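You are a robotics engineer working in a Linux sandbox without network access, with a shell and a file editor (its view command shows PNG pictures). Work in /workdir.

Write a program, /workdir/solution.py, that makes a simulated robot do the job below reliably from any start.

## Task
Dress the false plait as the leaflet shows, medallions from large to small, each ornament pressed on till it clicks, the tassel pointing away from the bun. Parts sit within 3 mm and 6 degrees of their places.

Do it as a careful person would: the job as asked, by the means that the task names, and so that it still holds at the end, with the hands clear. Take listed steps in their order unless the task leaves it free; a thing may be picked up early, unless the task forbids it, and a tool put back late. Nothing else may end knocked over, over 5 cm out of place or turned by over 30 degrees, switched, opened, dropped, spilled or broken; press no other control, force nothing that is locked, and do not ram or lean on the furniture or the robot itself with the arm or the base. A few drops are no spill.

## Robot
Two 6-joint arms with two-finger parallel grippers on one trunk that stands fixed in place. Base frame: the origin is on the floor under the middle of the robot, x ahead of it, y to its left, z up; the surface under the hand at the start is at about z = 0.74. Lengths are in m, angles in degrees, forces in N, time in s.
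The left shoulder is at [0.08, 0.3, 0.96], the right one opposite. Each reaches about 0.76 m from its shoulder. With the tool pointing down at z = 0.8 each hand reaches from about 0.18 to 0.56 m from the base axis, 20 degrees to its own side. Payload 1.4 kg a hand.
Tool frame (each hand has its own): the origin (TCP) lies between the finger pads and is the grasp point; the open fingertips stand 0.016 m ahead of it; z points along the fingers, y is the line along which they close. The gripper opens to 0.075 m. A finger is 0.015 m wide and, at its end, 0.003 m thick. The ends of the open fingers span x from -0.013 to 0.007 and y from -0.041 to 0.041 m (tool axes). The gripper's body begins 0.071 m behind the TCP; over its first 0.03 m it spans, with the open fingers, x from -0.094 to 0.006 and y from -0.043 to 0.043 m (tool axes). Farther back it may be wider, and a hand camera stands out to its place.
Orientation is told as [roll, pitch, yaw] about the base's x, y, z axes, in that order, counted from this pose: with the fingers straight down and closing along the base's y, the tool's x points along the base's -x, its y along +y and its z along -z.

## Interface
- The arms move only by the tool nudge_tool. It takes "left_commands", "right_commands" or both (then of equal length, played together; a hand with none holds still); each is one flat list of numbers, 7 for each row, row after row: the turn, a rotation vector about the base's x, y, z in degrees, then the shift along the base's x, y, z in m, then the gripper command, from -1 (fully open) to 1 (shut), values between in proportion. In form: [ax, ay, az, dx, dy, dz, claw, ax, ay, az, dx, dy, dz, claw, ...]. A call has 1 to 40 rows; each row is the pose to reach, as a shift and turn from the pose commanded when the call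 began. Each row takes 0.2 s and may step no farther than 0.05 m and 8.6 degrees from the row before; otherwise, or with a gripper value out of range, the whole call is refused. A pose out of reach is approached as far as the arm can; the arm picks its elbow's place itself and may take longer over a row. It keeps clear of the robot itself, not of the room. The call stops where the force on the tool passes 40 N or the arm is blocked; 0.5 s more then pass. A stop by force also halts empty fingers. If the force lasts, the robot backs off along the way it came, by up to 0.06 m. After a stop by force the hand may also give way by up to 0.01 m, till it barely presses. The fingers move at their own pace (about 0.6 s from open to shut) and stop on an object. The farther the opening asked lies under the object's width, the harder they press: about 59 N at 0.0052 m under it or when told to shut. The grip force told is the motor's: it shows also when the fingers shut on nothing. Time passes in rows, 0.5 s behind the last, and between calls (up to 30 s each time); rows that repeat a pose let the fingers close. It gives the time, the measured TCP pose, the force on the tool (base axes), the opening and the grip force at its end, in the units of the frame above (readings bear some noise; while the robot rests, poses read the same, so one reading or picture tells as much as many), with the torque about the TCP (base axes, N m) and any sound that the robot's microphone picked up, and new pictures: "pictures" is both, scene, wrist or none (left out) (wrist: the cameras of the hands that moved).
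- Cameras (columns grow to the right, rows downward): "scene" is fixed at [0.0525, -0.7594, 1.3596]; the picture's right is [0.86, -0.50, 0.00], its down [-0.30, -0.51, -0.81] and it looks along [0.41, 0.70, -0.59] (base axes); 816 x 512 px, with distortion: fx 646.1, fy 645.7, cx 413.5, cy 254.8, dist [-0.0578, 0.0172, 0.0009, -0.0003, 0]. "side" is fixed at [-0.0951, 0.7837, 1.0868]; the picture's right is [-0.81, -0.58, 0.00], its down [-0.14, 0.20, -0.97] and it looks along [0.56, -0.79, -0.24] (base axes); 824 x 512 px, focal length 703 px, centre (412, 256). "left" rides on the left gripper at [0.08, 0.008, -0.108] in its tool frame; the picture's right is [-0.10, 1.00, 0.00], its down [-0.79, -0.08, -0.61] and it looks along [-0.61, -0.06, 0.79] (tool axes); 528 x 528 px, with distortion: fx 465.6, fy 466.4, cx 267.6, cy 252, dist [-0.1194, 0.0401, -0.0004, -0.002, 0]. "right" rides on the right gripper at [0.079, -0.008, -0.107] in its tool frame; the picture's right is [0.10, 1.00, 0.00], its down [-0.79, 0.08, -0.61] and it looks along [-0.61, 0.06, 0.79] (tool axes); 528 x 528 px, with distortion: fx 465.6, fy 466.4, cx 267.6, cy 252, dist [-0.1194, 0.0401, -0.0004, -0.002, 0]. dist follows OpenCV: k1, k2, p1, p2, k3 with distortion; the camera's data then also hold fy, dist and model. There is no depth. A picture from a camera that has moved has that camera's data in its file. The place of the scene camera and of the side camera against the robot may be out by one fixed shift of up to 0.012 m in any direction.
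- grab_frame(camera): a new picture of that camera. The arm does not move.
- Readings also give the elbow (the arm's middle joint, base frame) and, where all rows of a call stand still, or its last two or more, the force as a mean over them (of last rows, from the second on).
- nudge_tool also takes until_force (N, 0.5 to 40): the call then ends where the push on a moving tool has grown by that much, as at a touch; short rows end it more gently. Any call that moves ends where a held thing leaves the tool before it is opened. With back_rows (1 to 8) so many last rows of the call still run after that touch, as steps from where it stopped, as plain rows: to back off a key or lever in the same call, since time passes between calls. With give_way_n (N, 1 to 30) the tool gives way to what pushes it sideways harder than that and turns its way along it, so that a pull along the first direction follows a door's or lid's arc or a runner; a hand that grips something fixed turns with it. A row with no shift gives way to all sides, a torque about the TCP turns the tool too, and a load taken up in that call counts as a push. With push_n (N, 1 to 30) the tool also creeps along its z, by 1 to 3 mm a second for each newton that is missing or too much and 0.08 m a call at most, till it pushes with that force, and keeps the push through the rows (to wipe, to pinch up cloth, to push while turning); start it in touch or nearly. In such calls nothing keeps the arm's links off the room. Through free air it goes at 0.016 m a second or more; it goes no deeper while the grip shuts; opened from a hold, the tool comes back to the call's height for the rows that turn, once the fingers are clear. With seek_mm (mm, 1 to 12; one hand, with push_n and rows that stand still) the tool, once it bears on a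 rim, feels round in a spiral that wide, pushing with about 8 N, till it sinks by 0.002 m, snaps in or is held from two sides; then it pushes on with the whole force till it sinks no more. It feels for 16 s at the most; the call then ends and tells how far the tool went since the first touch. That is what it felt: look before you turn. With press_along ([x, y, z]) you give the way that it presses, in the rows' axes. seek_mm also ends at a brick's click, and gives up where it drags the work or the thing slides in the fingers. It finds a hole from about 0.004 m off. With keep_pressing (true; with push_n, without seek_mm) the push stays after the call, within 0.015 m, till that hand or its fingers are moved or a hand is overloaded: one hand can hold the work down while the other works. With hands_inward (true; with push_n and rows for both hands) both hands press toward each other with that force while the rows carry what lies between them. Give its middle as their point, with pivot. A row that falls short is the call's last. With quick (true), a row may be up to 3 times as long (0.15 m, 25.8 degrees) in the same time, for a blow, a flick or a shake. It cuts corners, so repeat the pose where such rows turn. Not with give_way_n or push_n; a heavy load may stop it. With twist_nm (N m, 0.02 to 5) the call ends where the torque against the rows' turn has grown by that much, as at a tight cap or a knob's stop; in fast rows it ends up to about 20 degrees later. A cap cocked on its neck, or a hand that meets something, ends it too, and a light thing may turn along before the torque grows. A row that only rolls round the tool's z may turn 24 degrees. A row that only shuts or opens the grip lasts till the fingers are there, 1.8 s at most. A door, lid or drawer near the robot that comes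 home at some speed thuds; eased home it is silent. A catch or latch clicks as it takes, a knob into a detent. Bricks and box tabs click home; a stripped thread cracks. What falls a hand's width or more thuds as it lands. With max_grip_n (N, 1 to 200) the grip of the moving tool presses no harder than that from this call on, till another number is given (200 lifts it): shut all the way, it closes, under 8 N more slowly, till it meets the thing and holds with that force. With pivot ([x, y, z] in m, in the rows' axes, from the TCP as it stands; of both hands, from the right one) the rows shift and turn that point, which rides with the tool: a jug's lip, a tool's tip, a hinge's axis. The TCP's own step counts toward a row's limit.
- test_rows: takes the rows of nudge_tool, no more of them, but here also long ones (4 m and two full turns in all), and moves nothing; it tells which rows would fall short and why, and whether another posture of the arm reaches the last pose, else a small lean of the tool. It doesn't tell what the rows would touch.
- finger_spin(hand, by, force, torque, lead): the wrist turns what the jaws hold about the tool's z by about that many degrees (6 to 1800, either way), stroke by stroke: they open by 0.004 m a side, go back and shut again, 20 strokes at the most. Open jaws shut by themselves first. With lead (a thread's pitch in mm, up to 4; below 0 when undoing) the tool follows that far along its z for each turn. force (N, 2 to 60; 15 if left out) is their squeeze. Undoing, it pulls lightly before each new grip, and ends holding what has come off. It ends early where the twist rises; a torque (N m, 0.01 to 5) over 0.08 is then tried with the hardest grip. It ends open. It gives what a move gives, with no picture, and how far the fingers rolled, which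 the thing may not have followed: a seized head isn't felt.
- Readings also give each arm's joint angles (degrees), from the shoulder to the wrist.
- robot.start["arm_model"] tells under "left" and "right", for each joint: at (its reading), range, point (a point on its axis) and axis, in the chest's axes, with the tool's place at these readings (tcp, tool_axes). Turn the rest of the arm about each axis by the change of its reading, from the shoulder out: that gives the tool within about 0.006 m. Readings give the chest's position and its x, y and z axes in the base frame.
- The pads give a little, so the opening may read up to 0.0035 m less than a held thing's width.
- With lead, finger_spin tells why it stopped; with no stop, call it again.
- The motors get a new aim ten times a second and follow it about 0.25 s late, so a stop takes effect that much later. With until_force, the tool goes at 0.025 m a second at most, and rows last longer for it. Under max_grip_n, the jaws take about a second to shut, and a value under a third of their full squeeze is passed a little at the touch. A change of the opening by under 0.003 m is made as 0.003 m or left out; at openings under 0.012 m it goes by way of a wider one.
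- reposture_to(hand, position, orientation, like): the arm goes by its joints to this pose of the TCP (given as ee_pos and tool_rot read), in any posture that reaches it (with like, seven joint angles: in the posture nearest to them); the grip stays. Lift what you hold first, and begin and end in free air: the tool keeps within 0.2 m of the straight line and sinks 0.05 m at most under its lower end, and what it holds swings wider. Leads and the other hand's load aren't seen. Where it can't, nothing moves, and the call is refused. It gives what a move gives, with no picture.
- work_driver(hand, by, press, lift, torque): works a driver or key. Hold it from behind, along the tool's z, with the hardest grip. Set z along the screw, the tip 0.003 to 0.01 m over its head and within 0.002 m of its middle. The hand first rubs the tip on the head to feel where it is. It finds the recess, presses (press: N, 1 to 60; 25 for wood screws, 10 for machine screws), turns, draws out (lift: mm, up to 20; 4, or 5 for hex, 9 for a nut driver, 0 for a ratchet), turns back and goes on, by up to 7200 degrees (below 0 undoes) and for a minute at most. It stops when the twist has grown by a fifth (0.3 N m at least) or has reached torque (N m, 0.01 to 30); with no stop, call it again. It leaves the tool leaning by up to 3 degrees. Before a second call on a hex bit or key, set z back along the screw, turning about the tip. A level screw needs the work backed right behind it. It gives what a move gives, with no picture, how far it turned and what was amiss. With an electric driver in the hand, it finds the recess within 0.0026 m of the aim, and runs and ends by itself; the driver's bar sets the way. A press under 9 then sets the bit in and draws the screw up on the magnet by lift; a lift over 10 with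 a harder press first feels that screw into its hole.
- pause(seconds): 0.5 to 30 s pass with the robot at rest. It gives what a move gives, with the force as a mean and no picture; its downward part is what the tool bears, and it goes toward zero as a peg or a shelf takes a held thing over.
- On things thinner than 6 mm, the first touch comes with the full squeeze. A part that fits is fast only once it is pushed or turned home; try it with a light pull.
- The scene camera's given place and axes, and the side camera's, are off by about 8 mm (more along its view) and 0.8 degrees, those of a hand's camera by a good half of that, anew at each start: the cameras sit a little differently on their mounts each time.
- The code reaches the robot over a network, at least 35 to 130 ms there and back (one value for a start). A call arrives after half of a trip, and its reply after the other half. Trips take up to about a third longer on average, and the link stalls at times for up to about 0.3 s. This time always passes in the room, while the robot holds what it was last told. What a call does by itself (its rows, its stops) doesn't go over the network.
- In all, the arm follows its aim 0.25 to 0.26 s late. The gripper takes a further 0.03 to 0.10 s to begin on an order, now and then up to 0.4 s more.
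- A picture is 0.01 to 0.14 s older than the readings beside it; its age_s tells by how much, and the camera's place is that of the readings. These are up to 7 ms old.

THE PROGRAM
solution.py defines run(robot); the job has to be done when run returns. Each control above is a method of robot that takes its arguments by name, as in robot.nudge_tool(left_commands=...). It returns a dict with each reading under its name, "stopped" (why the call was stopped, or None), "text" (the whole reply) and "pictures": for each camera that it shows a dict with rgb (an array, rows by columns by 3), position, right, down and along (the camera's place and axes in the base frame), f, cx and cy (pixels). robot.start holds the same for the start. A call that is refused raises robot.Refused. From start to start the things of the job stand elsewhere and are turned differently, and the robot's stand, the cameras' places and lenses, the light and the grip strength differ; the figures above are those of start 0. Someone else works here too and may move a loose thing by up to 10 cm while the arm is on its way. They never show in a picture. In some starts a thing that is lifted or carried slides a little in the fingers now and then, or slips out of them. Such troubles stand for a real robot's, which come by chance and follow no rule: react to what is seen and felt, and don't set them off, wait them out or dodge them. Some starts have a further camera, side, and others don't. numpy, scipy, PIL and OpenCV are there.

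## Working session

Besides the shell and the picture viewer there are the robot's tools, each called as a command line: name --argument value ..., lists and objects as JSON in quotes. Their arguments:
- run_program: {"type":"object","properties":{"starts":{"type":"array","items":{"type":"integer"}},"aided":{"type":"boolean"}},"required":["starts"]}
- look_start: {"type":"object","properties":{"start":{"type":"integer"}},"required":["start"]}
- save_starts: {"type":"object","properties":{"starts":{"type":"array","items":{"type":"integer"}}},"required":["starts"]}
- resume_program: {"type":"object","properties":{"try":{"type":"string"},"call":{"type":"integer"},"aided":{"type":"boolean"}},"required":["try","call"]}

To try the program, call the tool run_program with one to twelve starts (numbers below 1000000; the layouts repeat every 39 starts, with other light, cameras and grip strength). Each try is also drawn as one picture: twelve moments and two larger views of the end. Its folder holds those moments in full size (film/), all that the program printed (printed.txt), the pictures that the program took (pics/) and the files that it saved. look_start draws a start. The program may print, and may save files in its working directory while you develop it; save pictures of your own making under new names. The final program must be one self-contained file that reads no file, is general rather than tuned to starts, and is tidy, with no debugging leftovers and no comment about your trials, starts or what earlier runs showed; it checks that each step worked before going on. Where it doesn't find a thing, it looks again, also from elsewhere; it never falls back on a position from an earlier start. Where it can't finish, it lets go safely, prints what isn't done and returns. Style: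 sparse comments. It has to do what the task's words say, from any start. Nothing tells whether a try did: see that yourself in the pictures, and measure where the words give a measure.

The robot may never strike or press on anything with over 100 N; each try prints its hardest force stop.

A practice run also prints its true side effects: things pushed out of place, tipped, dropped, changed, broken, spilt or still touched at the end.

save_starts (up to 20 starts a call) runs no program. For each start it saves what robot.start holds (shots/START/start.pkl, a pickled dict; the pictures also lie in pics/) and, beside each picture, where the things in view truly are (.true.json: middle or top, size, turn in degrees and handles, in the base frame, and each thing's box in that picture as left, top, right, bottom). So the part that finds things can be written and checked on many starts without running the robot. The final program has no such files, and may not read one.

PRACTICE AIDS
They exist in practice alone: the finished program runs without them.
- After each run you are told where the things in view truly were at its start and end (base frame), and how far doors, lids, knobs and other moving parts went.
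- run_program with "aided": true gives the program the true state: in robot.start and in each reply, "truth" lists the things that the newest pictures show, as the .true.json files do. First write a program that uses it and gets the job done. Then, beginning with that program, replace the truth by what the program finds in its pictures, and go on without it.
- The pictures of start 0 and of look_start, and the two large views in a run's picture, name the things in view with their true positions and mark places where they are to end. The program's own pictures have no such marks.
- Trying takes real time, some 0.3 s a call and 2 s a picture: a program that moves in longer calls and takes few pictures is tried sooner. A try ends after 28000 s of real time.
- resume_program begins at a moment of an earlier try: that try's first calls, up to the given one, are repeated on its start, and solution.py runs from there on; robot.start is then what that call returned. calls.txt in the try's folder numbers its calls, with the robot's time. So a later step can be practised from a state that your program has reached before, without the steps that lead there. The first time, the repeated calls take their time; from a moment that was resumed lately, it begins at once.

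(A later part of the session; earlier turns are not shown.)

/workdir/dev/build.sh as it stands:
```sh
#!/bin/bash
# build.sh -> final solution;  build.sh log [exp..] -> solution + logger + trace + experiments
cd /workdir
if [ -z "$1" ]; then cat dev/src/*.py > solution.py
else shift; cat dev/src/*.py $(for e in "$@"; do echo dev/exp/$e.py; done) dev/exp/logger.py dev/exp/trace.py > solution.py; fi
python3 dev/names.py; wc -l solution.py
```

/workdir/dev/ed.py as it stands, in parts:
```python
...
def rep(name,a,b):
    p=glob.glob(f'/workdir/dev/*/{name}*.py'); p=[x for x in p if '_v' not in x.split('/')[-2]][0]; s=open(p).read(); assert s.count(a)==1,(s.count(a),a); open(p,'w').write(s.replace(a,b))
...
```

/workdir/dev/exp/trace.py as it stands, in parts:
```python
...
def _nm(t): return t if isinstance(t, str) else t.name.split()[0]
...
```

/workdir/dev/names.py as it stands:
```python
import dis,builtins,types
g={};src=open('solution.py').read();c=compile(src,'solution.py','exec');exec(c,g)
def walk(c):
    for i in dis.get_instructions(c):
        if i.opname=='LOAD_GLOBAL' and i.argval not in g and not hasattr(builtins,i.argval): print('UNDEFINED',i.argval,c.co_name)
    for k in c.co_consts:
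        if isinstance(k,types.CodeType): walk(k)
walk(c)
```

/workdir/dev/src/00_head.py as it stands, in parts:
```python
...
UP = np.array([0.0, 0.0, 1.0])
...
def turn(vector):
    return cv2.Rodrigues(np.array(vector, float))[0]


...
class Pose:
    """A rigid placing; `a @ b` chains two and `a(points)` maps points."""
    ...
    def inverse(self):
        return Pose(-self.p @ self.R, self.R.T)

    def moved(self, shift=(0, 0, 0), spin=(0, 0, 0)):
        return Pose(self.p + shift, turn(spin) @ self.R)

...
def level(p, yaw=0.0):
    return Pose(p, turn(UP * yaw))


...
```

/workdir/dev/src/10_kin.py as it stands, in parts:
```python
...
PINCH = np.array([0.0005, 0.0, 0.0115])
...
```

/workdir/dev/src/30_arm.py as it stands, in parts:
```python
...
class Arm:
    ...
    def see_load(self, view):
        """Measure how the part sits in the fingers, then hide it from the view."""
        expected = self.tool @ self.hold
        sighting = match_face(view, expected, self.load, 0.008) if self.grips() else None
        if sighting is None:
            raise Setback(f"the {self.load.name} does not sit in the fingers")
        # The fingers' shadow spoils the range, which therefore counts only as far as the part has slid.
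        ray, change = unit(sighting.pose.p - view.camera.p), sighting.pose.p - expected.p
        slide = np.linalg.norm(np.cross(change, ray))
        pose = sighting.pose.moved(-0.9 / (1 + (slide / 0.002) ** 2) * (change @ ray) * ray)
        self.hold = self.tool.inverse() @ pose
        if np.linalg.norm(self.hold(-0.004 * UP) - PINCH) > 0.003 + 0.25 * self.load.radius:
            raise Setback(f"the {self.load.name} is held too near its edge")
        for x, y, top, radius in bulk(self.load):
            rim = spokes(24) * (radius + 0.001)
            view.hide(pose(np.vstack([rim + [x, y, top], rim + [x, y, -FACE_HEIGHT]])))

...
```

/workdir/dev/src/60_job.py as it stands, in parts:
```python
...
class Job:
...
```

```bash
cd /workdir; cat dev/exp/logger.py dev/exp/trace.py dev/exp/e9.py dev/summ.sh dev/ed.py; ls runs | tail -30; df -h . | tail -1
```

```text
# ---- dev only
import pickle, traceback
np.set_printoptions(precision=2, suppress=True, linewidth=200)
class Logged:
    def __init__(s, robot):
        s._r = robot; s.start = robot.start; s.Refused = robot.Refused; s.log = [('start', {}, robot.start)]; s.last = robot.start
    def __getattr__(s, name):
        f = getattr(s._r, name)
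        def call(**kw):
            try: r = f(**kw)
            except s.Refused as e:
                s.log.append((name, kw, 'REFUSED ' + str(e))); raise
            s.log.append((name, kw, r)); s.last = r
            return r
        return call
    def note(s, tag, **kw): s.log.append(('note', tag, kw))
def truth_parts(T):
    out = {}
    for x in (T['things'] if isinstance(T, dict) else T):
        n = x['name']
        if 'centre' not in x: continue
        c = np.array(x['centre'], float)
        if n == 'false plait': out['plait'] = level([c[0], c[1], PAD_Z], np.radians(x['yaw'])); continue
        if 'tassel' in n: p = TASSEL; c -= .021 * circle(np.radians(x['yaw']))
        elif 'moon' in n: p = MOON
        elif 'sun' in n: p = PARTS[2]
        elif 'head' in n: p = PARTS[0]
        elif 'medallion' in n: p = min(PARTS[3:8], key=lambda p: abs(2 * p.radius - x['size'][0]))
        else: continue
        c[2] = x['foot_top_z'][0] + FACE_HEIGHT
        out[p] = level(c, np.radians(x['yaw'])); out[p].raw = x
    return out
_run = run
def run(robot):
    import contextlib
    robot = Logged(robot); err = ''
    with open('out.txt', 'w') as f, contextlib.redirect_stdout(f):
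        try: _run(robot)
        except Exception: err = traceback.format_exc(); print(err)
        finally: pickle.dump(robot.log, open('log.pkl', 'wb'))
    print(err[-400:] or ''.join(l for l in open('out.txt') if l[0].isupper())[-700:])

# ---- dev tracing
import time as _time, sys as _sys
_S = np.array([1e3] * 3 + [57.3] * 3); _T = {}; _G = {}
def _nm(t): return t if isinstance(t, str) else t.name.split()[0]
def _truth():
    r = _G['job'].robot.last
    if 'truth' in r: _T.update(truth_parts(r['truth']))
    return _T
def _wrap(owner, name, after=None, before=None):
    f = owner[name] if isinstance(owner, dict) else getattr(owner, name)
    def g(*a, **k):
        c = before(*a, **k) if before else None
        r = f(*a, **k)
        if after: after(r, c, *a, **k)
        return r
    if isinstance(owner, dict): owner[name] = g
    else: setattr(owner, name, g)
_wrap(Job, '__init__', before=lambda s, r: _G.update(job=s, n=0) or setattr(s, 'robot', r))
def _pic(r, c, arm):
    _G['n'] += 1
    c = _G.pop('look', None)
    if c is None: return
    j = _G['job']; _truth(); q = inverse(arm.side, camera_pose(r) @ arm.given_mount.inverse())
    j.robot.note('look', n=_G['n'] - 1, side=arm.side, tool=vars(forward(arm.side, q + arm.offsets)[0].moved(arm.shift)), mount=vars(arm.mount), gap=arm.gap, dressed=len(j.dressed), q=q, offsets=arm.offsets.copy(),
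                 map={_nm(t): vars(j.map[t]) for t in j.map.tilts}, **c)
    print(f'#{_G["n"] - 1}', end='')
_wrap(Arm, 'picture', _pic)
_wrap(Arm, 'look', before=lambda arm: _G.update(look=dict(by=_sys._getframe(2).f_code.co_name, hold=arm.load and dict(vars(arm.hold)))))
def _ncall(): return sum(e[0] != "note" for e in _G["job"].robot.log) - 1
def _setback(s, msg): Exception.__init__(s, msg); msg == 'x' or print(f'\nSetback c{_ncall()}', str(msg)[:110])
Setback.__init__ = _setback
def _see(r, c, m, arm, t, s):
    if not r: return print('\nRejected plait')
    print(f'  see {_nm(t)} {s.support:.2f} jump', c[0], 'res', ((m[t](_f := s.pose.inverse()(c[1].p) if t is PLAIT else np.zeros(3)) - (arm.tool @ c[1].inverse() @ s.pose)(_f)) * 1e3).round(1), 'off', np.degrees(arm.offsets).round(1), (arm.shift * 1e3).round(), 'TILTED' if np.any(m.tilts[t]) else '')
_wrap(Map, 'see', _see, lambda m, arm, t, s: (((s.pose - m[t]) * _S).round(1) if t in m else 'new', arm.tool))
def _plan(r, c, pl, part, *a):
    print(f'plan {_nm(part)} call {sum(e[0] != "note" for e in _G["job"].robot.log) - 1}', r.arm.side, np.degrees(hand_angles((pl.map[part] @ r.grasp).R)).round(), r.rest and r.rest.p)
_wrap(Planner, 'plan', _plan)
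def _held(r, c, arm, view): print('  held change', (((arm.tool @ arm.hold) - (arm.tool @ c)) * _S).round(1), 'pinch in part', (arm.hold.inverse()(PINCH) * 1e3).round(1), 'gap %.1f' % (arm.gap * 1e3 - 2e3 * arm.load.radius))
_wrap(Arm, 'see_load', _held, lambda arm, *a: arm.hold)
_miss = lambda arm, goal, point, *a: ((arm.tool(point) - goal(point)) * 1e3).round(1)
_wrap(Arm, 'settle', lambda r, c, *a: print('  settle', c[0], '->', _miss(*a), len(a[0].robot.log) - c[1]), lambda *a: (_miss(*a), len(a[0].robot.log)))
_wrap(Arm, 'press', lambda r, c, arm, goal, f: print('  press' if r else 'No click', _miss(arm, goal, arm.hold(FOOT)), r, len(arm.robot.log) - c), lambda *a: len(a[0].robot.log))
def _send(r, c, arm, *a, **k):
    for l in arm.robot.last['text'].split('\n'):
        if 'out of reach' in l or l.startswith('stopped') or l.startswith('heard') and l != 'heard: snap': print('  !', l[:200])
_wrap(Arm, 'send', _send)
def _done(r, c, j, part):
    T = _truth()
    if part in T and 'plait' in T: print('true', _nm(part), (((T['plait'] @ seat(part)).inverse() @ T[part] - Pose()) * _S).round(1), T[part].raw['tilt'])
_wrap(Job, 'dress', _done)
_wrap(Job, 'misfits', lambda r, c, *a: r and print('Misfits', {_nm(p): (np.reshape(x, (-1, 2)) * [1e3, 57.3]).round(1).tolist() for p, x in r.items()}))

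# ---- experiment: drop each part once during its carry
_rng = None; _drop = {}
_bring0, _send0, _dress0, _take0 = Job.bring, Arm.send, Job.dress, Arm.take
def _take1(arm, part, pose):
    global _rng
    _take0(arm, part, pose)
    _rng = _rng or np.random.default_rng(int(abs(arm.robot.start['left_ee_pos'][0] + arm.robot.start['right_ee_pos'][1]) * 1e5))
    if part not in _drop: _drop[part] = int(_rng.integers(6, 42))
def _send1(arm, aims, **k):
    part = arm.load
    if part and _drop.get(part, -1) >= 0:
        n = _drop[part]; _drop[part] -= len(aims)
        if n < len(aims):
            nudge = arm.robot.nudge_tool
            def f(**kw):
                rows = np.reshape(kw[arm.side + '_commands'], (-1, 7))[:n + 3]; rows[min(n, len(rows) - 1):, 6] = 1 - 2 * (arm.gap + .012) / FULL_GAP
                return nudge(**{arm.side + '_commands': rows.ravel().tolist()})
            arm.robot.nudge_tool = f
            _send0(arm, aims[:n + 3]); del arm.robot.nudge_tool
            arm.opening = arm.gap; arm.relax(); r = arm.robot.grab_frame(camera='scene'); _G['n'] += 1; T = _truth()
            print('\nDrop', _nm(part), n, (T['plait'].inverse()(T[part].p)[:2] * 1e3).round().astype(int), T[part].raw['foot_top_z'][0], 'tilt', T[part].raw['tilt'], 'c%d' % _ncall())
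            return 'x'
    return _send0(arm, aims, **k)
def _dress1(job, part):
    try: return _dress0(job, part)
    except Setback: job.put_back(job.arms[0]); job.put_back(job.arms[1]); return job.arms[0]
_search0 = Job.search
def _search1(job, part):
    if part in _drop and _truth()[part].raw['tilt'] > 60: raise Setback('skip')
    _search0(job, part)
Arm.send, Job.dress, Arm.take, Job.search = _send1, _dress1, _take1, _search1
#!/bin/bash
# summ.sh PREFIX : setbacks with context
cd /workdir
for d in runs/$1*; do echo "== $d"; grep -B${2:-1} -A${3:-2} -E "^(Setback|No click|Not fin)" $d/out.txt | grep -v '^$' | sed 's/ off \[.*\] / /; s/  */ /g' | cut -c1-150; done
import glob
def rep(name,a,b):
    p=glob.glob(f'/workdir/dev/*/{name}*.py'); p=[x for x in p if '_v' not in x.split('/')[-2]][0]; s=open(p).read(); assert s.count(a)==1,(s.count(a),a); open(p,'w').write(s.replace(a,b))
def between(name,a,z,b):
    p=glob.glob(f'/workdir/dev/*/{name}*.py'); p=[x for x in p if '_v' not in x.split('/')[-2]][0]; s=open(p).read(); i=s.index(a); j=s.index(z,i+1) if z else len(s); open(p,'w').write(s[:i]+b+s[j:])
016_start3
017_start0
018_start3
019_start1
019_start13
019_start14
019_start15
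019_start22
019_start34
019_start4
019_start8
020_start15
021_start1003
021_start10075
021_start11083
021_start12091
021_start2011
021_start3019
021_start4027
021_start5035
021_start6043
021_start7051
021_start8059
021_start9067
022_start100
022_start101
022_start102
022_start103
022_start104
022_start105
/dev/vda        252G  6.1G   76G   8% /
```

```bash
cd /workdir/dev; python3 - <<'E'
from ed import *
rep('30','-0.9 / (1 + (slide / 0.002) ** 2)','-0.95 / (1 + (slide / 0.003) ** 4)')
E
cat > exp/e10.py <<'E'

# ---- experiment: wrong yaw on mounting for odd parts, emulated slide for even parts
_rng = None; _did = set()
_bring0, _pick0 = Job.bring, Job.pick
def _r(arm):
    global _rng
    _rng = _rng or np.random.default_rng(int(abs(arm.robot.start['left_ee_pos'][0] + arm.robot.start['right_ee_pos'][1]) * 1e5)); return _rng
_mode = {}
def _m(arm, part): return _mode.setdefault(part, _r(arm).integers(2))
def _bring1(job, arm, place, push=0):
    if push and _m(arm, arm.load):
        a = np.radians(_r(arm).uniform(5, 11) * _r(arm).choice([-1, 1])); print('\nTwist', _nm(arm.load), round(np.degrees(a), 1))
        place = place @ level([0, 0, 0], a)
    return _bring0(job, arm, place, push)
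def _pick1(job, arm, part, grasp, spare=0.008):
    if part in _did or _m(arm, part): return _pick0(job, arm, part, grasp, spare)
    g = _r(arm); dx, dz, a = g.uniform(-.004, .004), g.uniform(0.0005, .0035), g.uniform(-.17, .17)
    off = Pose(PINCH) @ Pose([dx, 0, 0], turn([0, a, 0])) @ Pose(-PINCH)
    g2 = grasp @ off; g2 = g2.moved(UP * (grasp(PINCH) - g2(PINCH) + dz)[2])
    _pick0(job, arm, part, g2, spare); _did.add(part)
    print('\nSlide', _nm(part), round(dx * 1e3, 1), round(dz * 1e3, 1), round(np.degrees(a)))
    arm.hold = grasp.inverse() @ g2 @ arm.hold
Job.bring, Job.pick = _bring1, _pick1
E
./build.sh log e10
```

```text
1422 solution.py
```

run_program --starts '[210,196,206,208,199,223]' --aided true

```text
start 210: the program ran to its end; ended at 618 s after 318 calls; force stops 0; side effects: none; picture: runs/023_start210/film.png
truly, at the start (base frame, m): false plait middle [0.443, -0.042, 0.759], turned -92.0 degrees; large head jewel middle [0.671, -0.45, 0.75], turned -91.0 degrees; sun ornament middle [0.496, 0.275, 0.75], turned -91.0 degrees; moon ornament middle [0.585, -0.364, 0.75], turned -91.0 degrees; large medallion middle [0.584, 0.361, 0.75], turned -91.0 degrees; large medallion middle [0.584, 0.276, 0.75], turned -91.0 degrees; medium medallion middle [0.677, -0.365, 0.75], turned -91.0 degrees; small medallion middle [0.498, 0.365, 0.75], turned -91.0 degrees; small medallion middle [0.539, 0.319, 0.75], turned -91.0 degrees; plait tassel middle [0.592, -0.442, 0.754], turned -91.0 degrees; folded uniform t-shirt middle [0.29, 0.605, 0.771], turned -89.0 degrees; drinking spout middle [0.268, -0.63, 0.755], turned 90.0 degrees; school bottle middle [0.418, -0.68, 0.813], turned -90.0 degrees; screw lid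 middle [0.323, -0.695, 0.761], turned 90.0 degrees; dust cap middle [0.218, -0.705, 0.764], turned 90.0 degrees; jewellery tray middle [0.632, -0.409, 0.745], turned -91.0 degrees
truly, at the end (base frame, m): false plait middle [0.442, -0.042, 0.759], turned -92.0 degrees; large head jewel middle [0.447, 0.1, 0.779], turned -91.0 degrees; sun ornament middle [0.474, 0.144, 0.779], turned -92.0 degrees; moon ornament middle [0.422, 0.146, 0.779], turned -92.0 degrees; large medallion middle [0.445, 0.033, 0.779], turned -92.0 degrees; large medallion middle [0.443, -0.021, 0.779], turned -91.0 degrees; medium medallion middle [0.677, -0.365, 0.75], turned -91.0 degrees; small medallion middle [0.498, 0.365, 0.75], turned -91.0 degrees; small medallion middle [0.539, 0.319, 0.75], turned -91.0 degrees; plait tassel middle [0.592, -0.442, 0.754], turned -91.0 degrees; folded uniform t-shirt middle [0.29, 0.605, 0.771], turned -89.0 degrees; drinking spout middle [0.268, -0.63, 0.755], turned 90.0 degrees; jewellery tray middle [0.542, 0.319, 0.745], turned -91.0 degrees; school bottle middle [0.418, -0.68, 0.813], turned -90.0 degrees; screw lid middle [0.323, -0.695, 0.761], turned 90.0 degrees; dust cap middle [0.218, -0.705, 0.764], turned 90.0 degrees
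Twist head 5.8
Misfits {'head': [[0.8, 6.3], [0.5, 6.6], [0.2, 6.2]]}
Slide moon -1.3 3.5 -8
Slide sun -1.6 2.8 -2
Setback c144 the first medallion is not where it was
Setback c148 the first medallion is not where it was
Setback c152 the first medallion is not where it was
Slide first -3.6 3.3 -3
Twist second 6.6
Misfits {'second': [[0.3, 6.4], [0.3, 6.3], [0.4, 6.3]]}
Setback c317 the third medallion was not found
Not finished: the third medallion was not found. Not pressed on: third medallion, fourth medallion, fifth medallion, tassel.

start 196: the program ran to its end; ended at 667 s after 374 calls; force stops 0; side effects: none; picture: runs/023_start196/film.png
truly, at the start (base frame, m): false plait middle [0.321, -0.106, 0.759], turned 86.0 degrees; large head jewel middle [0.47, -0.505, 0.75], turned -100.0 degrees; sun ornament middle [0.34, 0.203, 0.75], turned -80.0 degrees; moon ornament middle [0.4, -0.406, 0.75], turned -100.0 degrees; large medallion middle [0.411, 0.304, 0.75], turned -80.0 degrees; large medallion middle [0.426, 0.221, 0.75], turned -80.0 degrees; medium medallion middle [0.49, -0.422, 0.75], turned -100.0 degrees; small medallion middle [0.324, 0.292, 0.75], turned -80.0 degrees; small medallion middle [0.374, 0.255, 0.75], turned -80.0 degrees; plait tassel middle [0.393, -0.484, 0.754], turned -100.0 degrees; jewellery tray middle [0.377, 0.256, 0.745], turned -80.0 degrees; jewellery tray middle [0.438, -0.458, 0.745], turned -100.0 degrees; school bottle middle [0.268, -0.73, 0.813], turned -90.0 degrees; plait leaflet middle [0.528, -0.099, 0.873], turned -90.0 degrees; drinking spout middle [0.118, -0.68, 0.755], turned 90.0 degrees; screw lid middle [0.173, -0.745, 0.761], turned 90.0 degrees
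truly, at the end (base frame, m): false plait middle [0.32, -0.106, 0.759], turned 86.0 degrees; large head jewel middle [0.311, -0.247, 0.779], turned -93.0 degrees; sun ornament middle [0.282, -0.291, 0.779], turned -93.0 degrees; moon ornament middle [0.334, -0.294, 0.779], turned 86.0 degrees; large medallion middle [0.315, -0.181, 0.779], turned -94.0 degrees; large medallion middle [0.319, -0.127, 0.779], turned -94.0 degrees; medium medallion middle [0.322, -0.078, 0.779], turned -94.0 degrees; small medallion middle [0.325, -0.034, 0.779], turned -94.0 degrees; small medallion middle [0.328, 0.005, 0.779], turned -94.0 degrees; plait tassel middle [0.332, 0.063, 0.782], turned 86.0 degrees; jewellery tray middle [0.377, 0.256, 0.745], turned -80.0 degrees; jewellery tray middle [0.438, -0.458, 0.745], turned -100.0 degrees; plait leaflet middle [0.528, -0.099, 0.873], turned -90.0 degrees; school bottle middle [0.268, -0.73, 0.813], turned -90.0 degrees; drinking spout middle [0.118, -0.68, 0.755], turned 90.0 degrees; screw lid middle [0.173, -0.745, 0.761], turned 90.0 degrees
Twist head 5.4
Misfits {'head': [[0.1, 5.7], [0.1, 5.6], [0.2, 5.8]]}
Slide moon -3.4 3.0 5
Twist sun 6.8
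Misfits {'sun': [[0.2, 6.3], [0.1, 6.0], [0.1, 6.1]]}
Slide first 0.3 3.2 4
Slide second -3.9 1.9 -7
Slide third 0.4 2.7 3
Setback c245 the fourth medallion is not where it was
Slide fourth -2.4 2.3 8
Twist fifth -5.2
Misfits {'fifth': [[0.3, -5.6], [0.2, -5.8], [0.5, -5.6]]}
Slide tassel 2.3 1.1 9

start 206: the program ran to its end; ended at 758 s after 434 calls; force stops 0; side effects: none; picture: runs/023_start206/film.png
truly, at the start (base frame, m): false plait middle [0.512, -0.091, 0.759], turned -89.0 degrees; large head jewel middle [0.545, -0.497, 0.75], turned -97.0 degrees; sun ornament middle [0.482, 0.224, 0.75], turned -89.0 degrees; moon ornament middle [0.469, -0.402, 0.75], turned -97.0 degrees; large medallion middle [0.567, 0.312, 0.75], turned -89.0 degrees; large medallion middle [0.57, 0.227, 0.75], turned -89.0 degrees; medium medallion middle [0.56, -0.413, 0.75], turned -97.0 degrees; small medallion middle [0.48, 0.314, 0.75], turned -89.0 degrees; small medallion middle [0.523, 0.27, 0.75], turned -89.0 degrees; plait tassel middle [0.466, -0.48, 0.754], turned -97.0 degrees; folded uniform t-shirt middle [0.29, 0.555, 0.771], turned -89.0 degrees; folded uniform t-shirt middle [0.293, 0.559, 0.75], turned -91.0 degrees; jewellery tray middle [0.526, 0.27, 0.745], turned -89.0 degrees; plait leaflet middle [0.692, -0.1, 0.873], turned -90.0 degrees
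truly, at the end (base frame, m): false plait middle [0.511, -0.092, 0.759], turned -89.0 degrees; large head jewel middle [0.508, 0.05, 0.779], turned -90.0 degrees; sun ornament middle [0.533, 0.095, 0.779], turned -87.0 degrees; moon ornament middle [0.481, 0.094, 0.779], turned -89.0 degrees; large medallion middle [0.51, -0.017, 0.779], turned -88.0 degrees; large medallion middle [0.511, -0.071, 0.779], turned -90.0 degrees; medium medallion middle [0.512, -0.12, 0.779], turned -88.0 degrees; small medallion middle [0.513, -0.164, 0.779], turned -88.0 degrees; small medallion middle [0.514, -0.203, 0.779], turned -88.0 degrees; plait tassel middle [0.516, -0.261, 0.782], turned -88.0 degrees; folded uniform t-shirt middle [0.29, 0.555, 0.771], turned -89.0 degrees; folded uniform t-shirt middle [0.293, 0.559, 0.75], turned -91.0 degrees; jewellery tray middle [0.51, -0.452, 0.745], turned -97.0 degrees; jewellery tray middle [0.526, 0.27, 0.745], turned -89.0 degrees; drinking spout middle [0.268, -0.68, 0.755], turned 90.0 degrees; school bottle middle [0.418, -0.73, 0.813], turned -90.0 degrees
Twist head -6.3
Misfits {'head': [[0.4, -6.5], [0.6, -6.4], [0.1, -6.5]]}
Slide moon -1.3 2.2 -4
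Slide sun 3.8 1.0 7
Slide first -1.5 2.3 9
Setback c152 the first medallion can't be set down with this hold
Twist second -10.6
Misfits {'second': [[0.4, -11.0], [0.4, -10.7], [0.3, -10.9]]}
Slide third -0.5 2.1 -4
Twist fourth 10.1
Misfits {'fourth': [[0.3, 10.6], [0.1, 11.0], [0.5, 10.5]]}
Slide fifth 1.0 0.8 1
Slide tassel 1.7 1.4 4

start 208: the program ran to its end; ended at 726 s after 401 calls; force stops 0; side effects: none; picture: runs/023_start208/film.png
truly, at the start (base frame, m): false plait middle [0.314, -0.092, 0.759], turned -86.0 degrees; large head jewel middle [0.388, -0.511, 0.75], turned -94.0 degrees; sun ornament middle [0.282, 0.21, 0.75], turned -90.0 degrees; moon ornament middle [0.308, -0.42, 0.75], turned -94.0 degrees; large medallion middle [0.369, 0.296, 0.75], turned -90.0 degrees; large medallion middle [0.37, 0.211, 0.75], turned -90.0 degrees; medium medallion middle [0.399, -0.426, 0.75], turned -94.0 degrees; small medallion middle [0.282, 0.3, 0.75], turned -90.0 degrees; small medallion middle [0.324, 0.254, 0.75], turned -90.0 degrees; plait tassel middle [0.309, -0.498, 0.754], turned -94.0 degrees; jewellery tray middle [0.327, 0.254, 0.745], turned -90.0 degrees; plait leaflet middle [0.522, -0.119, 0.873], turned -94.0 degrees; jewellery tray middle [0.351, -0.468, 0.745], turned -94.0 degrees
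truly, at the end (base frame, m): false plait middle [0.315, -0.093, 0.759], turned -86.0 degrees; large head jewel middle [0.304, 0.049, 0.779], turned -87.0 degrees; sun ornament middle [0.327, 0.096, 0.779], turned -85.0 degrees; moon ornament middle [0.275, 0.092, 0.779], turned -85.0 degrees; large medallion middle [0.309, -0.018, 0.779], turned -86.0 degrees; large medallion middle [0.313, -0.072, 0.779], turned -87.0 degrees; medium medallion middle [0.317, -0.12, 0.779], turned -86.0 degrees; small medallion middle [0.32, -0.164, 0.779], turned -85.0 degrees; small medallion middle [0.323, -0.203, 0.779], turned -86.0 degrees; plait tassel middle [0.328, -0.261, 0.782], turned -85.0 degrees; jewellery tray middle [0.351, -0.468, 0.745], turned -94.0 degrees; jewellery tray middle [0.327, 0.254, 0.745], turned -90.0 degrees; plait leaflet middle [0.522, -0.119, 0.873], turned -94.0 degrees; school bottle middle [0.268, -0.73, 0.813], turned -90.0 degrees
Twist head -9.9
Misfits {'head': [[0.2, -9.7], [0.1, -9.8], [0.1, -9.8]]}
Slide moon 0.7 1.3 1
Twist sun 5.4
Misfits {'sun': [[0.3, 5.4], [0.3, 5.6], [0.1, 5.6]]}
Slide first -3.5 2.1 6
Twist second -10.8
Misfits {'second': [[0.3, -10.8], [0.2, -10.8], [0.3, -10.9]]}
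Slide third 1.3 1.1 -7
Twist fourth 9.9
Misfits {'fourth': [[0.3, 9.1], [0.1, 9.5], [0.3, 9.0]]}
Twist fifth -8.5
Misfits {'fifth': [[0.4, -7.7], [0.1, -7.4], [0.4, -7.7]]}
Slide tassel 3.0 2.7 -5

start 199: the program ran to its end; ended at 817 s after 464 calls; force stops 0; side effects: none; picture: runs/023_start199/film.png
truly, at the start (base frame, m): false plait middle [0.513, -0.16, 0.759], turned -88.0 degrees; large head jewel middle [0.576, -0.547, 0.75], turned -87.0 degrees; sun ornament middle [0.522, 0.141, 0.75], turned -86.0 degrees; moon ornament middle [0.485, -0.466, 0.75], turned -87.0 degrees; large medallion middle [0.603, 0.233, 0.75], turned -86.0 degrees; large medallion middle [0.61, 0.149, 0.75], turned -86.0 degrees; medium medallion middle [0.577, -0.461, 0.75], turned -87.0 degrees; small medallion middle [0.516, 0.231, 0.75], turned -86.0 degrees; small medallion middle [0.561, 0.188, 0.75], turned -86.0 degrees; plait tassel middle [0.496, -0.544, 0.754], turned -87.0 degrees; folded uniform t-shirt middle [0.34, 0.505, 0.771], turned -89.0 degrees; folded uniform t-shirt middle [0.343, 0.509, 0.75], turned -91.0 degrees; drinking spout middle [0.318, -0.73, 0.755], turned 90.0 degrees; jewellery tray middle [0.534, -0.509, 0.745], turned -87.0 degrees; dust cap middle [0.268, -0.805, 0.764], turned 90.0 degrees; screw lid middle [0.373, -0.795, 0.761], turned 90.0 degrees
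truly, at the end (base frame, m): false plait middle [0.513, -0.159, 0.759], turned -88.0 degrees; large head jewel middle [0.508, -0.017, 0.779], turned -89.0 degrees; sun ornament middle [0.533, 0.029, 0.779], turned -88.0 degrees; moon ornament middle [0.481, 0.027, 0.779], turned -88.0 degrees; large medallion middle [0.51, -0.084, 0.779], turned -88.0 degrees; large medallion middle [0.512, -0.138, 0.779], turned -87.0 degrees; medium medallion middle [0.514, -0.187, 0.779], turned -89.0 degrees; small medallion middle [0.515, -0.231, 0.779], turned -88.0 degrees; small medallion middle [0.517, -0.27, 0.779], turned -88.0 degrees; plait tassel middle [0.519, -0.328, 0.782], turned -88.0 degrees; folded uniform t-shirt middle [0.34, 0.505, 0.771], turned -89.0 degrees; jewellery tray middle [0.534, -0.509, 0.745], turned -87.0 degrees; jewellery tray middle [0.564, 0.189, 0.745], turned -86.0 degrees; drinking spout middle [0.318, -0.73, 0.755], turned 90.0 degrees
Slide head -3.9 0.8 0
Slide moon -0.6 0.6 3
Twist sun -6.5
Misfits {'sun': [[0.4, -6.3], [0.2, -6.2], [0.4, -7.0]]}
Slide first 0.8 2.3 -5
Twist second 5.9
Misfits {'second': [[0.5, 5.8], [0.3, 5.8], [0.2, 5.7]]}
Twist third -8.0
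Misfits {'third': [[0.3, -8.0], [0.2, -7.7], [0.4, -7.9]]}
Slide fourth -0.9 2.6 -1
Slide fifth -3.6 2.2 -8
Setback c364 the fifth medallion is held too near its edge
Setback c370 the fifth medallion is not where it was
Slide tassel -3.7 1.9 6

start 223: the program ran to its end; ended at 729 s after 411 calls; force stops 0; side effects: none; picture: runs/023_start223/film.png
truly, at the start (base frame, m): false plait middle [0.459, -0.044, 0.759], turned -93.0 degrees; large head jewel middle [0.546, -0.451, 0.75], turned -85.0 degrees; sun ornament middle [0.499, 0.271, 0.75], turned -85.0 degrees; moon ornament middle [0.452, -0.374, 0.75], turned -85.0 degrees; large medallion middle [0.578, 0.366, 0.75], turned -85.0 degrees; large medallion middle [0.587, 0.281, 0.75], turned -85.0 degrees; medium medallion middle [0.543, -0.366, 0.75], turned -85.0 degrees; small medallion middle [0.491, 0.361, 0.75], turned -85.0 degrees; small medallion middle [0.537, 0.32, 0.75], turned -85.0 degrees; plait tassel middle [0.466, -0.451, 0.754], turned -85.0 degrees; drinking spout middle [0.268, -0.63, 0.755], turned 90.0 degrees; jewellery tray middle [0.503, -0.415, 0.745], turned -85.0 degrees; school bottle middle [0.418, -0.68, 0.813], turned -90.0 degrees; screw lid middle [0.323, -0.695, 0.761], turned 90.0 degrees; dust cap middle [0.218, -0.705, 0.764], turned 90.0 degrees; jewellery tray middle [0.54, 0.32, 0.745], turned -85.0 degrees
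truly, at the end (base frame, m): false plait middle [0.459, -0.043, 0.759], turned -92.0 degrees; large head jewel middle [0.465, 0.098, 0.779], turned -91.0 degrees; sun ornament middle [0.493, 0.142, 0.779], turned -92.0 degrees; moon ornament middle [0.441, 0.144, 0.779], turned -93.0 degrees; large medallion middle [0.463, 0.031, 0.779], turned -93.0 degrees; large medallion middle [0.46, -0.023, 0.779], turned -92.0 degrees; medium medallion middle [0.458, -0.071, 0.779], turned -93.0 degrees; small medallion middle [0.456, -0.115, 0.779], turned -92.0 degrees; small medallion middle [0.455, -0.154, 0.779], turned -92.0 degrees; plait tassel middle [0.452, -0.212, 0.782], turned -92.0 degrees; jewellery tray middle [0.503, -0.414, 0.745], turned -85.0 degrees; folded uniform t-shirt middle [0.29, 0.605, 0.771], turned -89.0 degrees; folded uniform t-shirt middle [0.293, 0.609, 0.75], turned -91.0 degrees; drinking spout middle [0.268, -0.63, 0.755], turned 90.0 degrees; jewellery tray middle [0.54, 0.32, 0.745], turned -85.0 degrees; school bottle middle [0.418, -0.68, 0.813], turned -90.0 degrees
Twist head 8.7
Misfits {'head': [[0.6, 9.1], [0.4, 9.3], [0.3, 9.0]]}
Slide moon 1.0 0.9 8
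Setback c75 the moon can't be set down with this hold
Setback c143 the sun has moved
Slide sun 2.6 2.0 6
Slide first 2.3 2.7 -5
Slide second 0.3 2.9 5
Slide third -3.0 2.0 0
Slide fourth -1.4 3.0 0
Twist fifth 7.7
Misfits {'fifth': [[0.5, 8.3], [0.2, 8.5], [0.3, 8.1]]}
Slide tassel 0.1 3.2 0
```

```bash
cd /workdir; cat dev/mp.py dev/t23.py; grep -n "" runs/023_start210/out.txt | sed 's/ off \[.*\] / /; s/  */ /g' | cut -c1-140 | sed -n '1,22p'; grep -B3 -A2 "Setback" runs/023_start210/out.txt | sed 's/ off \[.*\] / /; s/  */ /g' | cut -c1-200
```

```text
# mp.py scale run:n run:n ... -> dev/a.png
import sys,pickle,cv2,numpy as np
sc=float(sys.argv[1]); ims=[]; cache={}
for a in sys.argv[2:]:
    run,ns=a.split(':')
    if run not in cache: cache[run]=[list(e[2]['pictures'].values())[0]['rgb'] for e in pickle.load(open(f'/workdir/runs/{run}/log.pkl','rb')) if e[0]=='grab_frame']
    for n in ns.split(','):
        im=cv2.resize(cache[run][int(n)][...,::-1],None,fx=sc,fy=sc,interpolation=cv2.INTER_AREA).copy()
        cv2.putText(im,run[9:]+'#'+n,(4,im.shape[0]-6),0,.55,(0,255,255),2); ims.append(im)
w=min(len(ims),max(1,int(1500/ims[0].shape[1])))
while len(ims)%w: ims.append(0*ims[0])
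cv2.imwrite('/workdir/dev/a.png',np.vstack([np.hstack(ims[i:i+w]) for i in range(0,len(ims),w)]))
import sys;sys.path.insert(0,'dev')
from t21 import *
import t3
nm=lambda p:p.name.split()[0]
def get(run,n):
    for k,v,T in looks(run):
        if k['n']==n: return k,v,T
S=np.array([1e3]*3+[57.3]*3)
def spy(name,fmt):
    f=getattr(t3,name)
    def g(*a,**k):
        r=f(*a,**k); print('   ',name,fmt(r,*a)); return r
    setattr(t3,name,g)
1:#4 see plait 257.00 jump new res [-1.4 0.9 -2.6] 
2:#5 see plait 160.00 jump [ 0.3 -5.9 2.9 0.2 0.5 -0.2] res [ 0.1 0. -0.8] 
3:#6 see plait 178.00 jump [-8.7 -3.1 2.4 1.9 2.7 5. ] res [-0.1 1.2 -1. ] 
4:#7 see head 0.96 jump new res [ 0.1 -0. -0.1] 
5: see moon 0.93 jump new res [ 1.8 0.4 -2.2] 
6: see tassel 0.94 jump new res [-0.1 0. 0.2] 
7:plan head call 16 right [ 0. 41. 0.] None
8:#8 see head 0.95 jump [-1.9 -8. 4.4 -1.2 -0.8 -0.4] res [-0.6 0. 0.3] 
9:#9 see head 0.95 jump [ 0.1 1.1 0.4 -0.2 -0.2 -0. ] res [-0.1 -0. 0. ] 
10: settle [-1.2 0.8 -0. ] -> [-0.6 -0.6 0.6] 1
11: settle [-2.7 0. 0.2] -> [ 0.1 1.2 -1.2] 6
12:
13:Twist head 5.8
14:#10 held change [ 0.4 0.3 -0.3 -0.2 -1.4 -1. ] pinch in part [ 0.2 -0.4 -3.3] gap -1.0
15: see plait 83.00 jump [ 2.3 -0.2 1.1 0.2 -0.1 -0.3] res [-0.2 0.1 0. ] 
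16:#11 held change [ 0.5 0.1 -0.2 0. -0. 0.2] pinch in part [ 0.3 -0.9 -3.1] gap -1.0
17: see plait 76.00 jump [-0.5 1.2 -0.5 0.2 -0.1 0.3] res [0.1 0.1 0. ] 
18:#12 held change [ 0.4 0. -0.1 -0. 0.2 0. ] pinch in part [ 0.3 -1.2 -3. ] gap -1.0
19: see plait 50.00 jump [ 0. -1. -0.2 0. -0.2 -0.3] res [0. 0. 0.] 
20: settle [-0.8 -1.6 0.7] -> [-0.7 0.1 1. ] 1
21: settle [-0.7 0.1 6.5] -> [0.7 0.4 0.4] 4
22: press [ 0.4 1.6 -0.3] True 4
true sun [-0. -0.5 0.2 0. 0. 0. ] 0
plan first call 142 left [-1. 20. 0.] None
#34
Setback c144 the first medallion is not where it was
#35 see first 0.96 jump [24.7 5. 22.4 -2.3 -3.7 90.3] res [-1.4 -0.2 1.5] 
plan first call 146 left [29. 27. 0.] None
#36
Setback c148 the first medallion is not where it was
#37 see first 0.96 jump [-6.5 -0.5 -6.7 -1.6 -2.5 90. ] res [ 6.3 -0.1 -3.6] 
plan first call 150 left [-16. 27. 0.] None
#38
Setback c152 the first medallion is not where it was
#39 see first 0.96 jump [-18.4 -2.4 -7.2 -0.7 -1.3 90.1] res [-0.5 0. 0.5] 
plan first call 154 left [44. 27. 0.] None
--
 see second 0.98 jump [-0.7 0. 0.5 0. -0.3 0.1] res [-0. 0. 0.1] 
true second [-0. 0.3 0.2 0. 0. 1. ] 0
#57#58#59#60#61#62#63#64#65#66#67#68#69#70#71#72#73#74#75#76#77#78#79#80#81#82#83#84#85#86#87#88
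Setback c317 the third medallion was not found
Not finished: the third medallion was not found. Not pressed on: third medallion, fourth medallion, fifth medallion, tassel.
```

```bash
cd /workdir; python3 dev/mp.py 0.7 023_start210:7,33,34,35,36,38,57,59; sed -n '60,125p' runs/023_start210/out.txt | cut -c1-170 | grep -E "see (first|sun|fourth|fifth|second)|plan|Setb"
```

```text
  see fifth 0.79 jump new res [-1.4  0.1  1.5] off [ 0.  -0.  -0.2 -5.6  0.2 -0.3] [-23.   5.   1.] 
plan sun call 116 left [-16.  20.   0.] None
#28  see sun 0.98 jump [ 0.5 -2.4  0.6  0.2 -0.7  0.1] res [-0.4  0.2  0.4] off [ 0.2  0.  -0.1 -5.6  0.2 -0.3] [-23.   5.   1.] 
#29  see sun 0.98 jump [ 0.9  0.7 -0.8  0.2 -0.6  0.3] res [-0.4  0.1  0.4] off [ 0.2  0.1 -0.1 -5.6  0.2 -0.3] [-23.   5.   1.] 
  see sun 0.98 jump [-0.3 -0.5  0.3 -0.2 -0.4 -0.8] res [-0.2  0.1  0.2] off [ 0.2 -0.1  0.  -5.6  0.  -0.5] [-23.   5.   1.] 
plan first call 142 left [-1. 20.  0.] None
Setback c144 the first medallion is not where it was
#35  see first 0.96 jump [24.7  5.  22.4 -2.3 -3.7 90.3] res [-1.4 -0.2  1.5] off [ 0.2 -0.1  0.1 -5.6  0.  -0.5] [-23.   5.   1.] 
plan first call 146 left [29. 27.  0.] None
Setback c148 the first medallion is not where it was
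#37  see first 0.96 jump [-6.5 -0.5 -6.7 -1.6 -2.5 90. ] res [ 6.3 -0.1 -3.6] off [ 0.2  0.1 -1.1 -5.  -0.  -0.4] [-25.   6.   1.] 
plan first call 150 left [-16.  27.   0.] None
Setback c152 the first medallion is not where it was
#39  see first 0.96 jump [-18.4  -2.4  -7.2  -0.7  -1.3  90.1] res [-0.5  0.   0.5] off [ 0.2  0.1 -1.1 -4.9 -0.  -0.4] [-25.   6.   1.] 
plan first call 154 left [44. 27.  0.] None
#40  see first 0.97 jump [-5.3 -0.7 -4.4  0.4 -0.2  0.1] res [-0.3 -0.4  0.7] off [ 0.3 -0.4 -1.  -4.7  0.1 -0.2] [-22.   7.   0.] 
#41  see first 0.96 jump [ 0.7  1.7 -1.   0.3 -0.5  0.2] res [-0.6 -0.5  0.6] off [ 0.2 -0.4 -1.  -4.6  0.1 -0.2] [-22.   6.  -0.] 
  see first 0.97 jump [-0.7  0.6  0.3 -0.1 -0.2 -0.2] res [-0.  -0.   0.1] off [-0.2 -0.1 -1.  -4.5  0.4 -0.1] [-24.   8.  -4.] 
plan second call 180 left [-0. 20.  0.] None
#46  see second 0.98 jump [-0.5  0.5  2.3  0.4 -0.2 -0.2] res [ 0.2 -0.  -0.2] off [-0.2 -0.  -1.  -4.5  0.4 -0.1] [-24.   8.  -4.] 
#47  see second 0.97 jump [ 0.9 -0.6  0.3  0.4 -0.2  0. ] res [-0.5  0.1  0.4] off [-0.1  0.1 -1.  -4.6  0.3 -0. ] [-24.   9.  -4.] 
```

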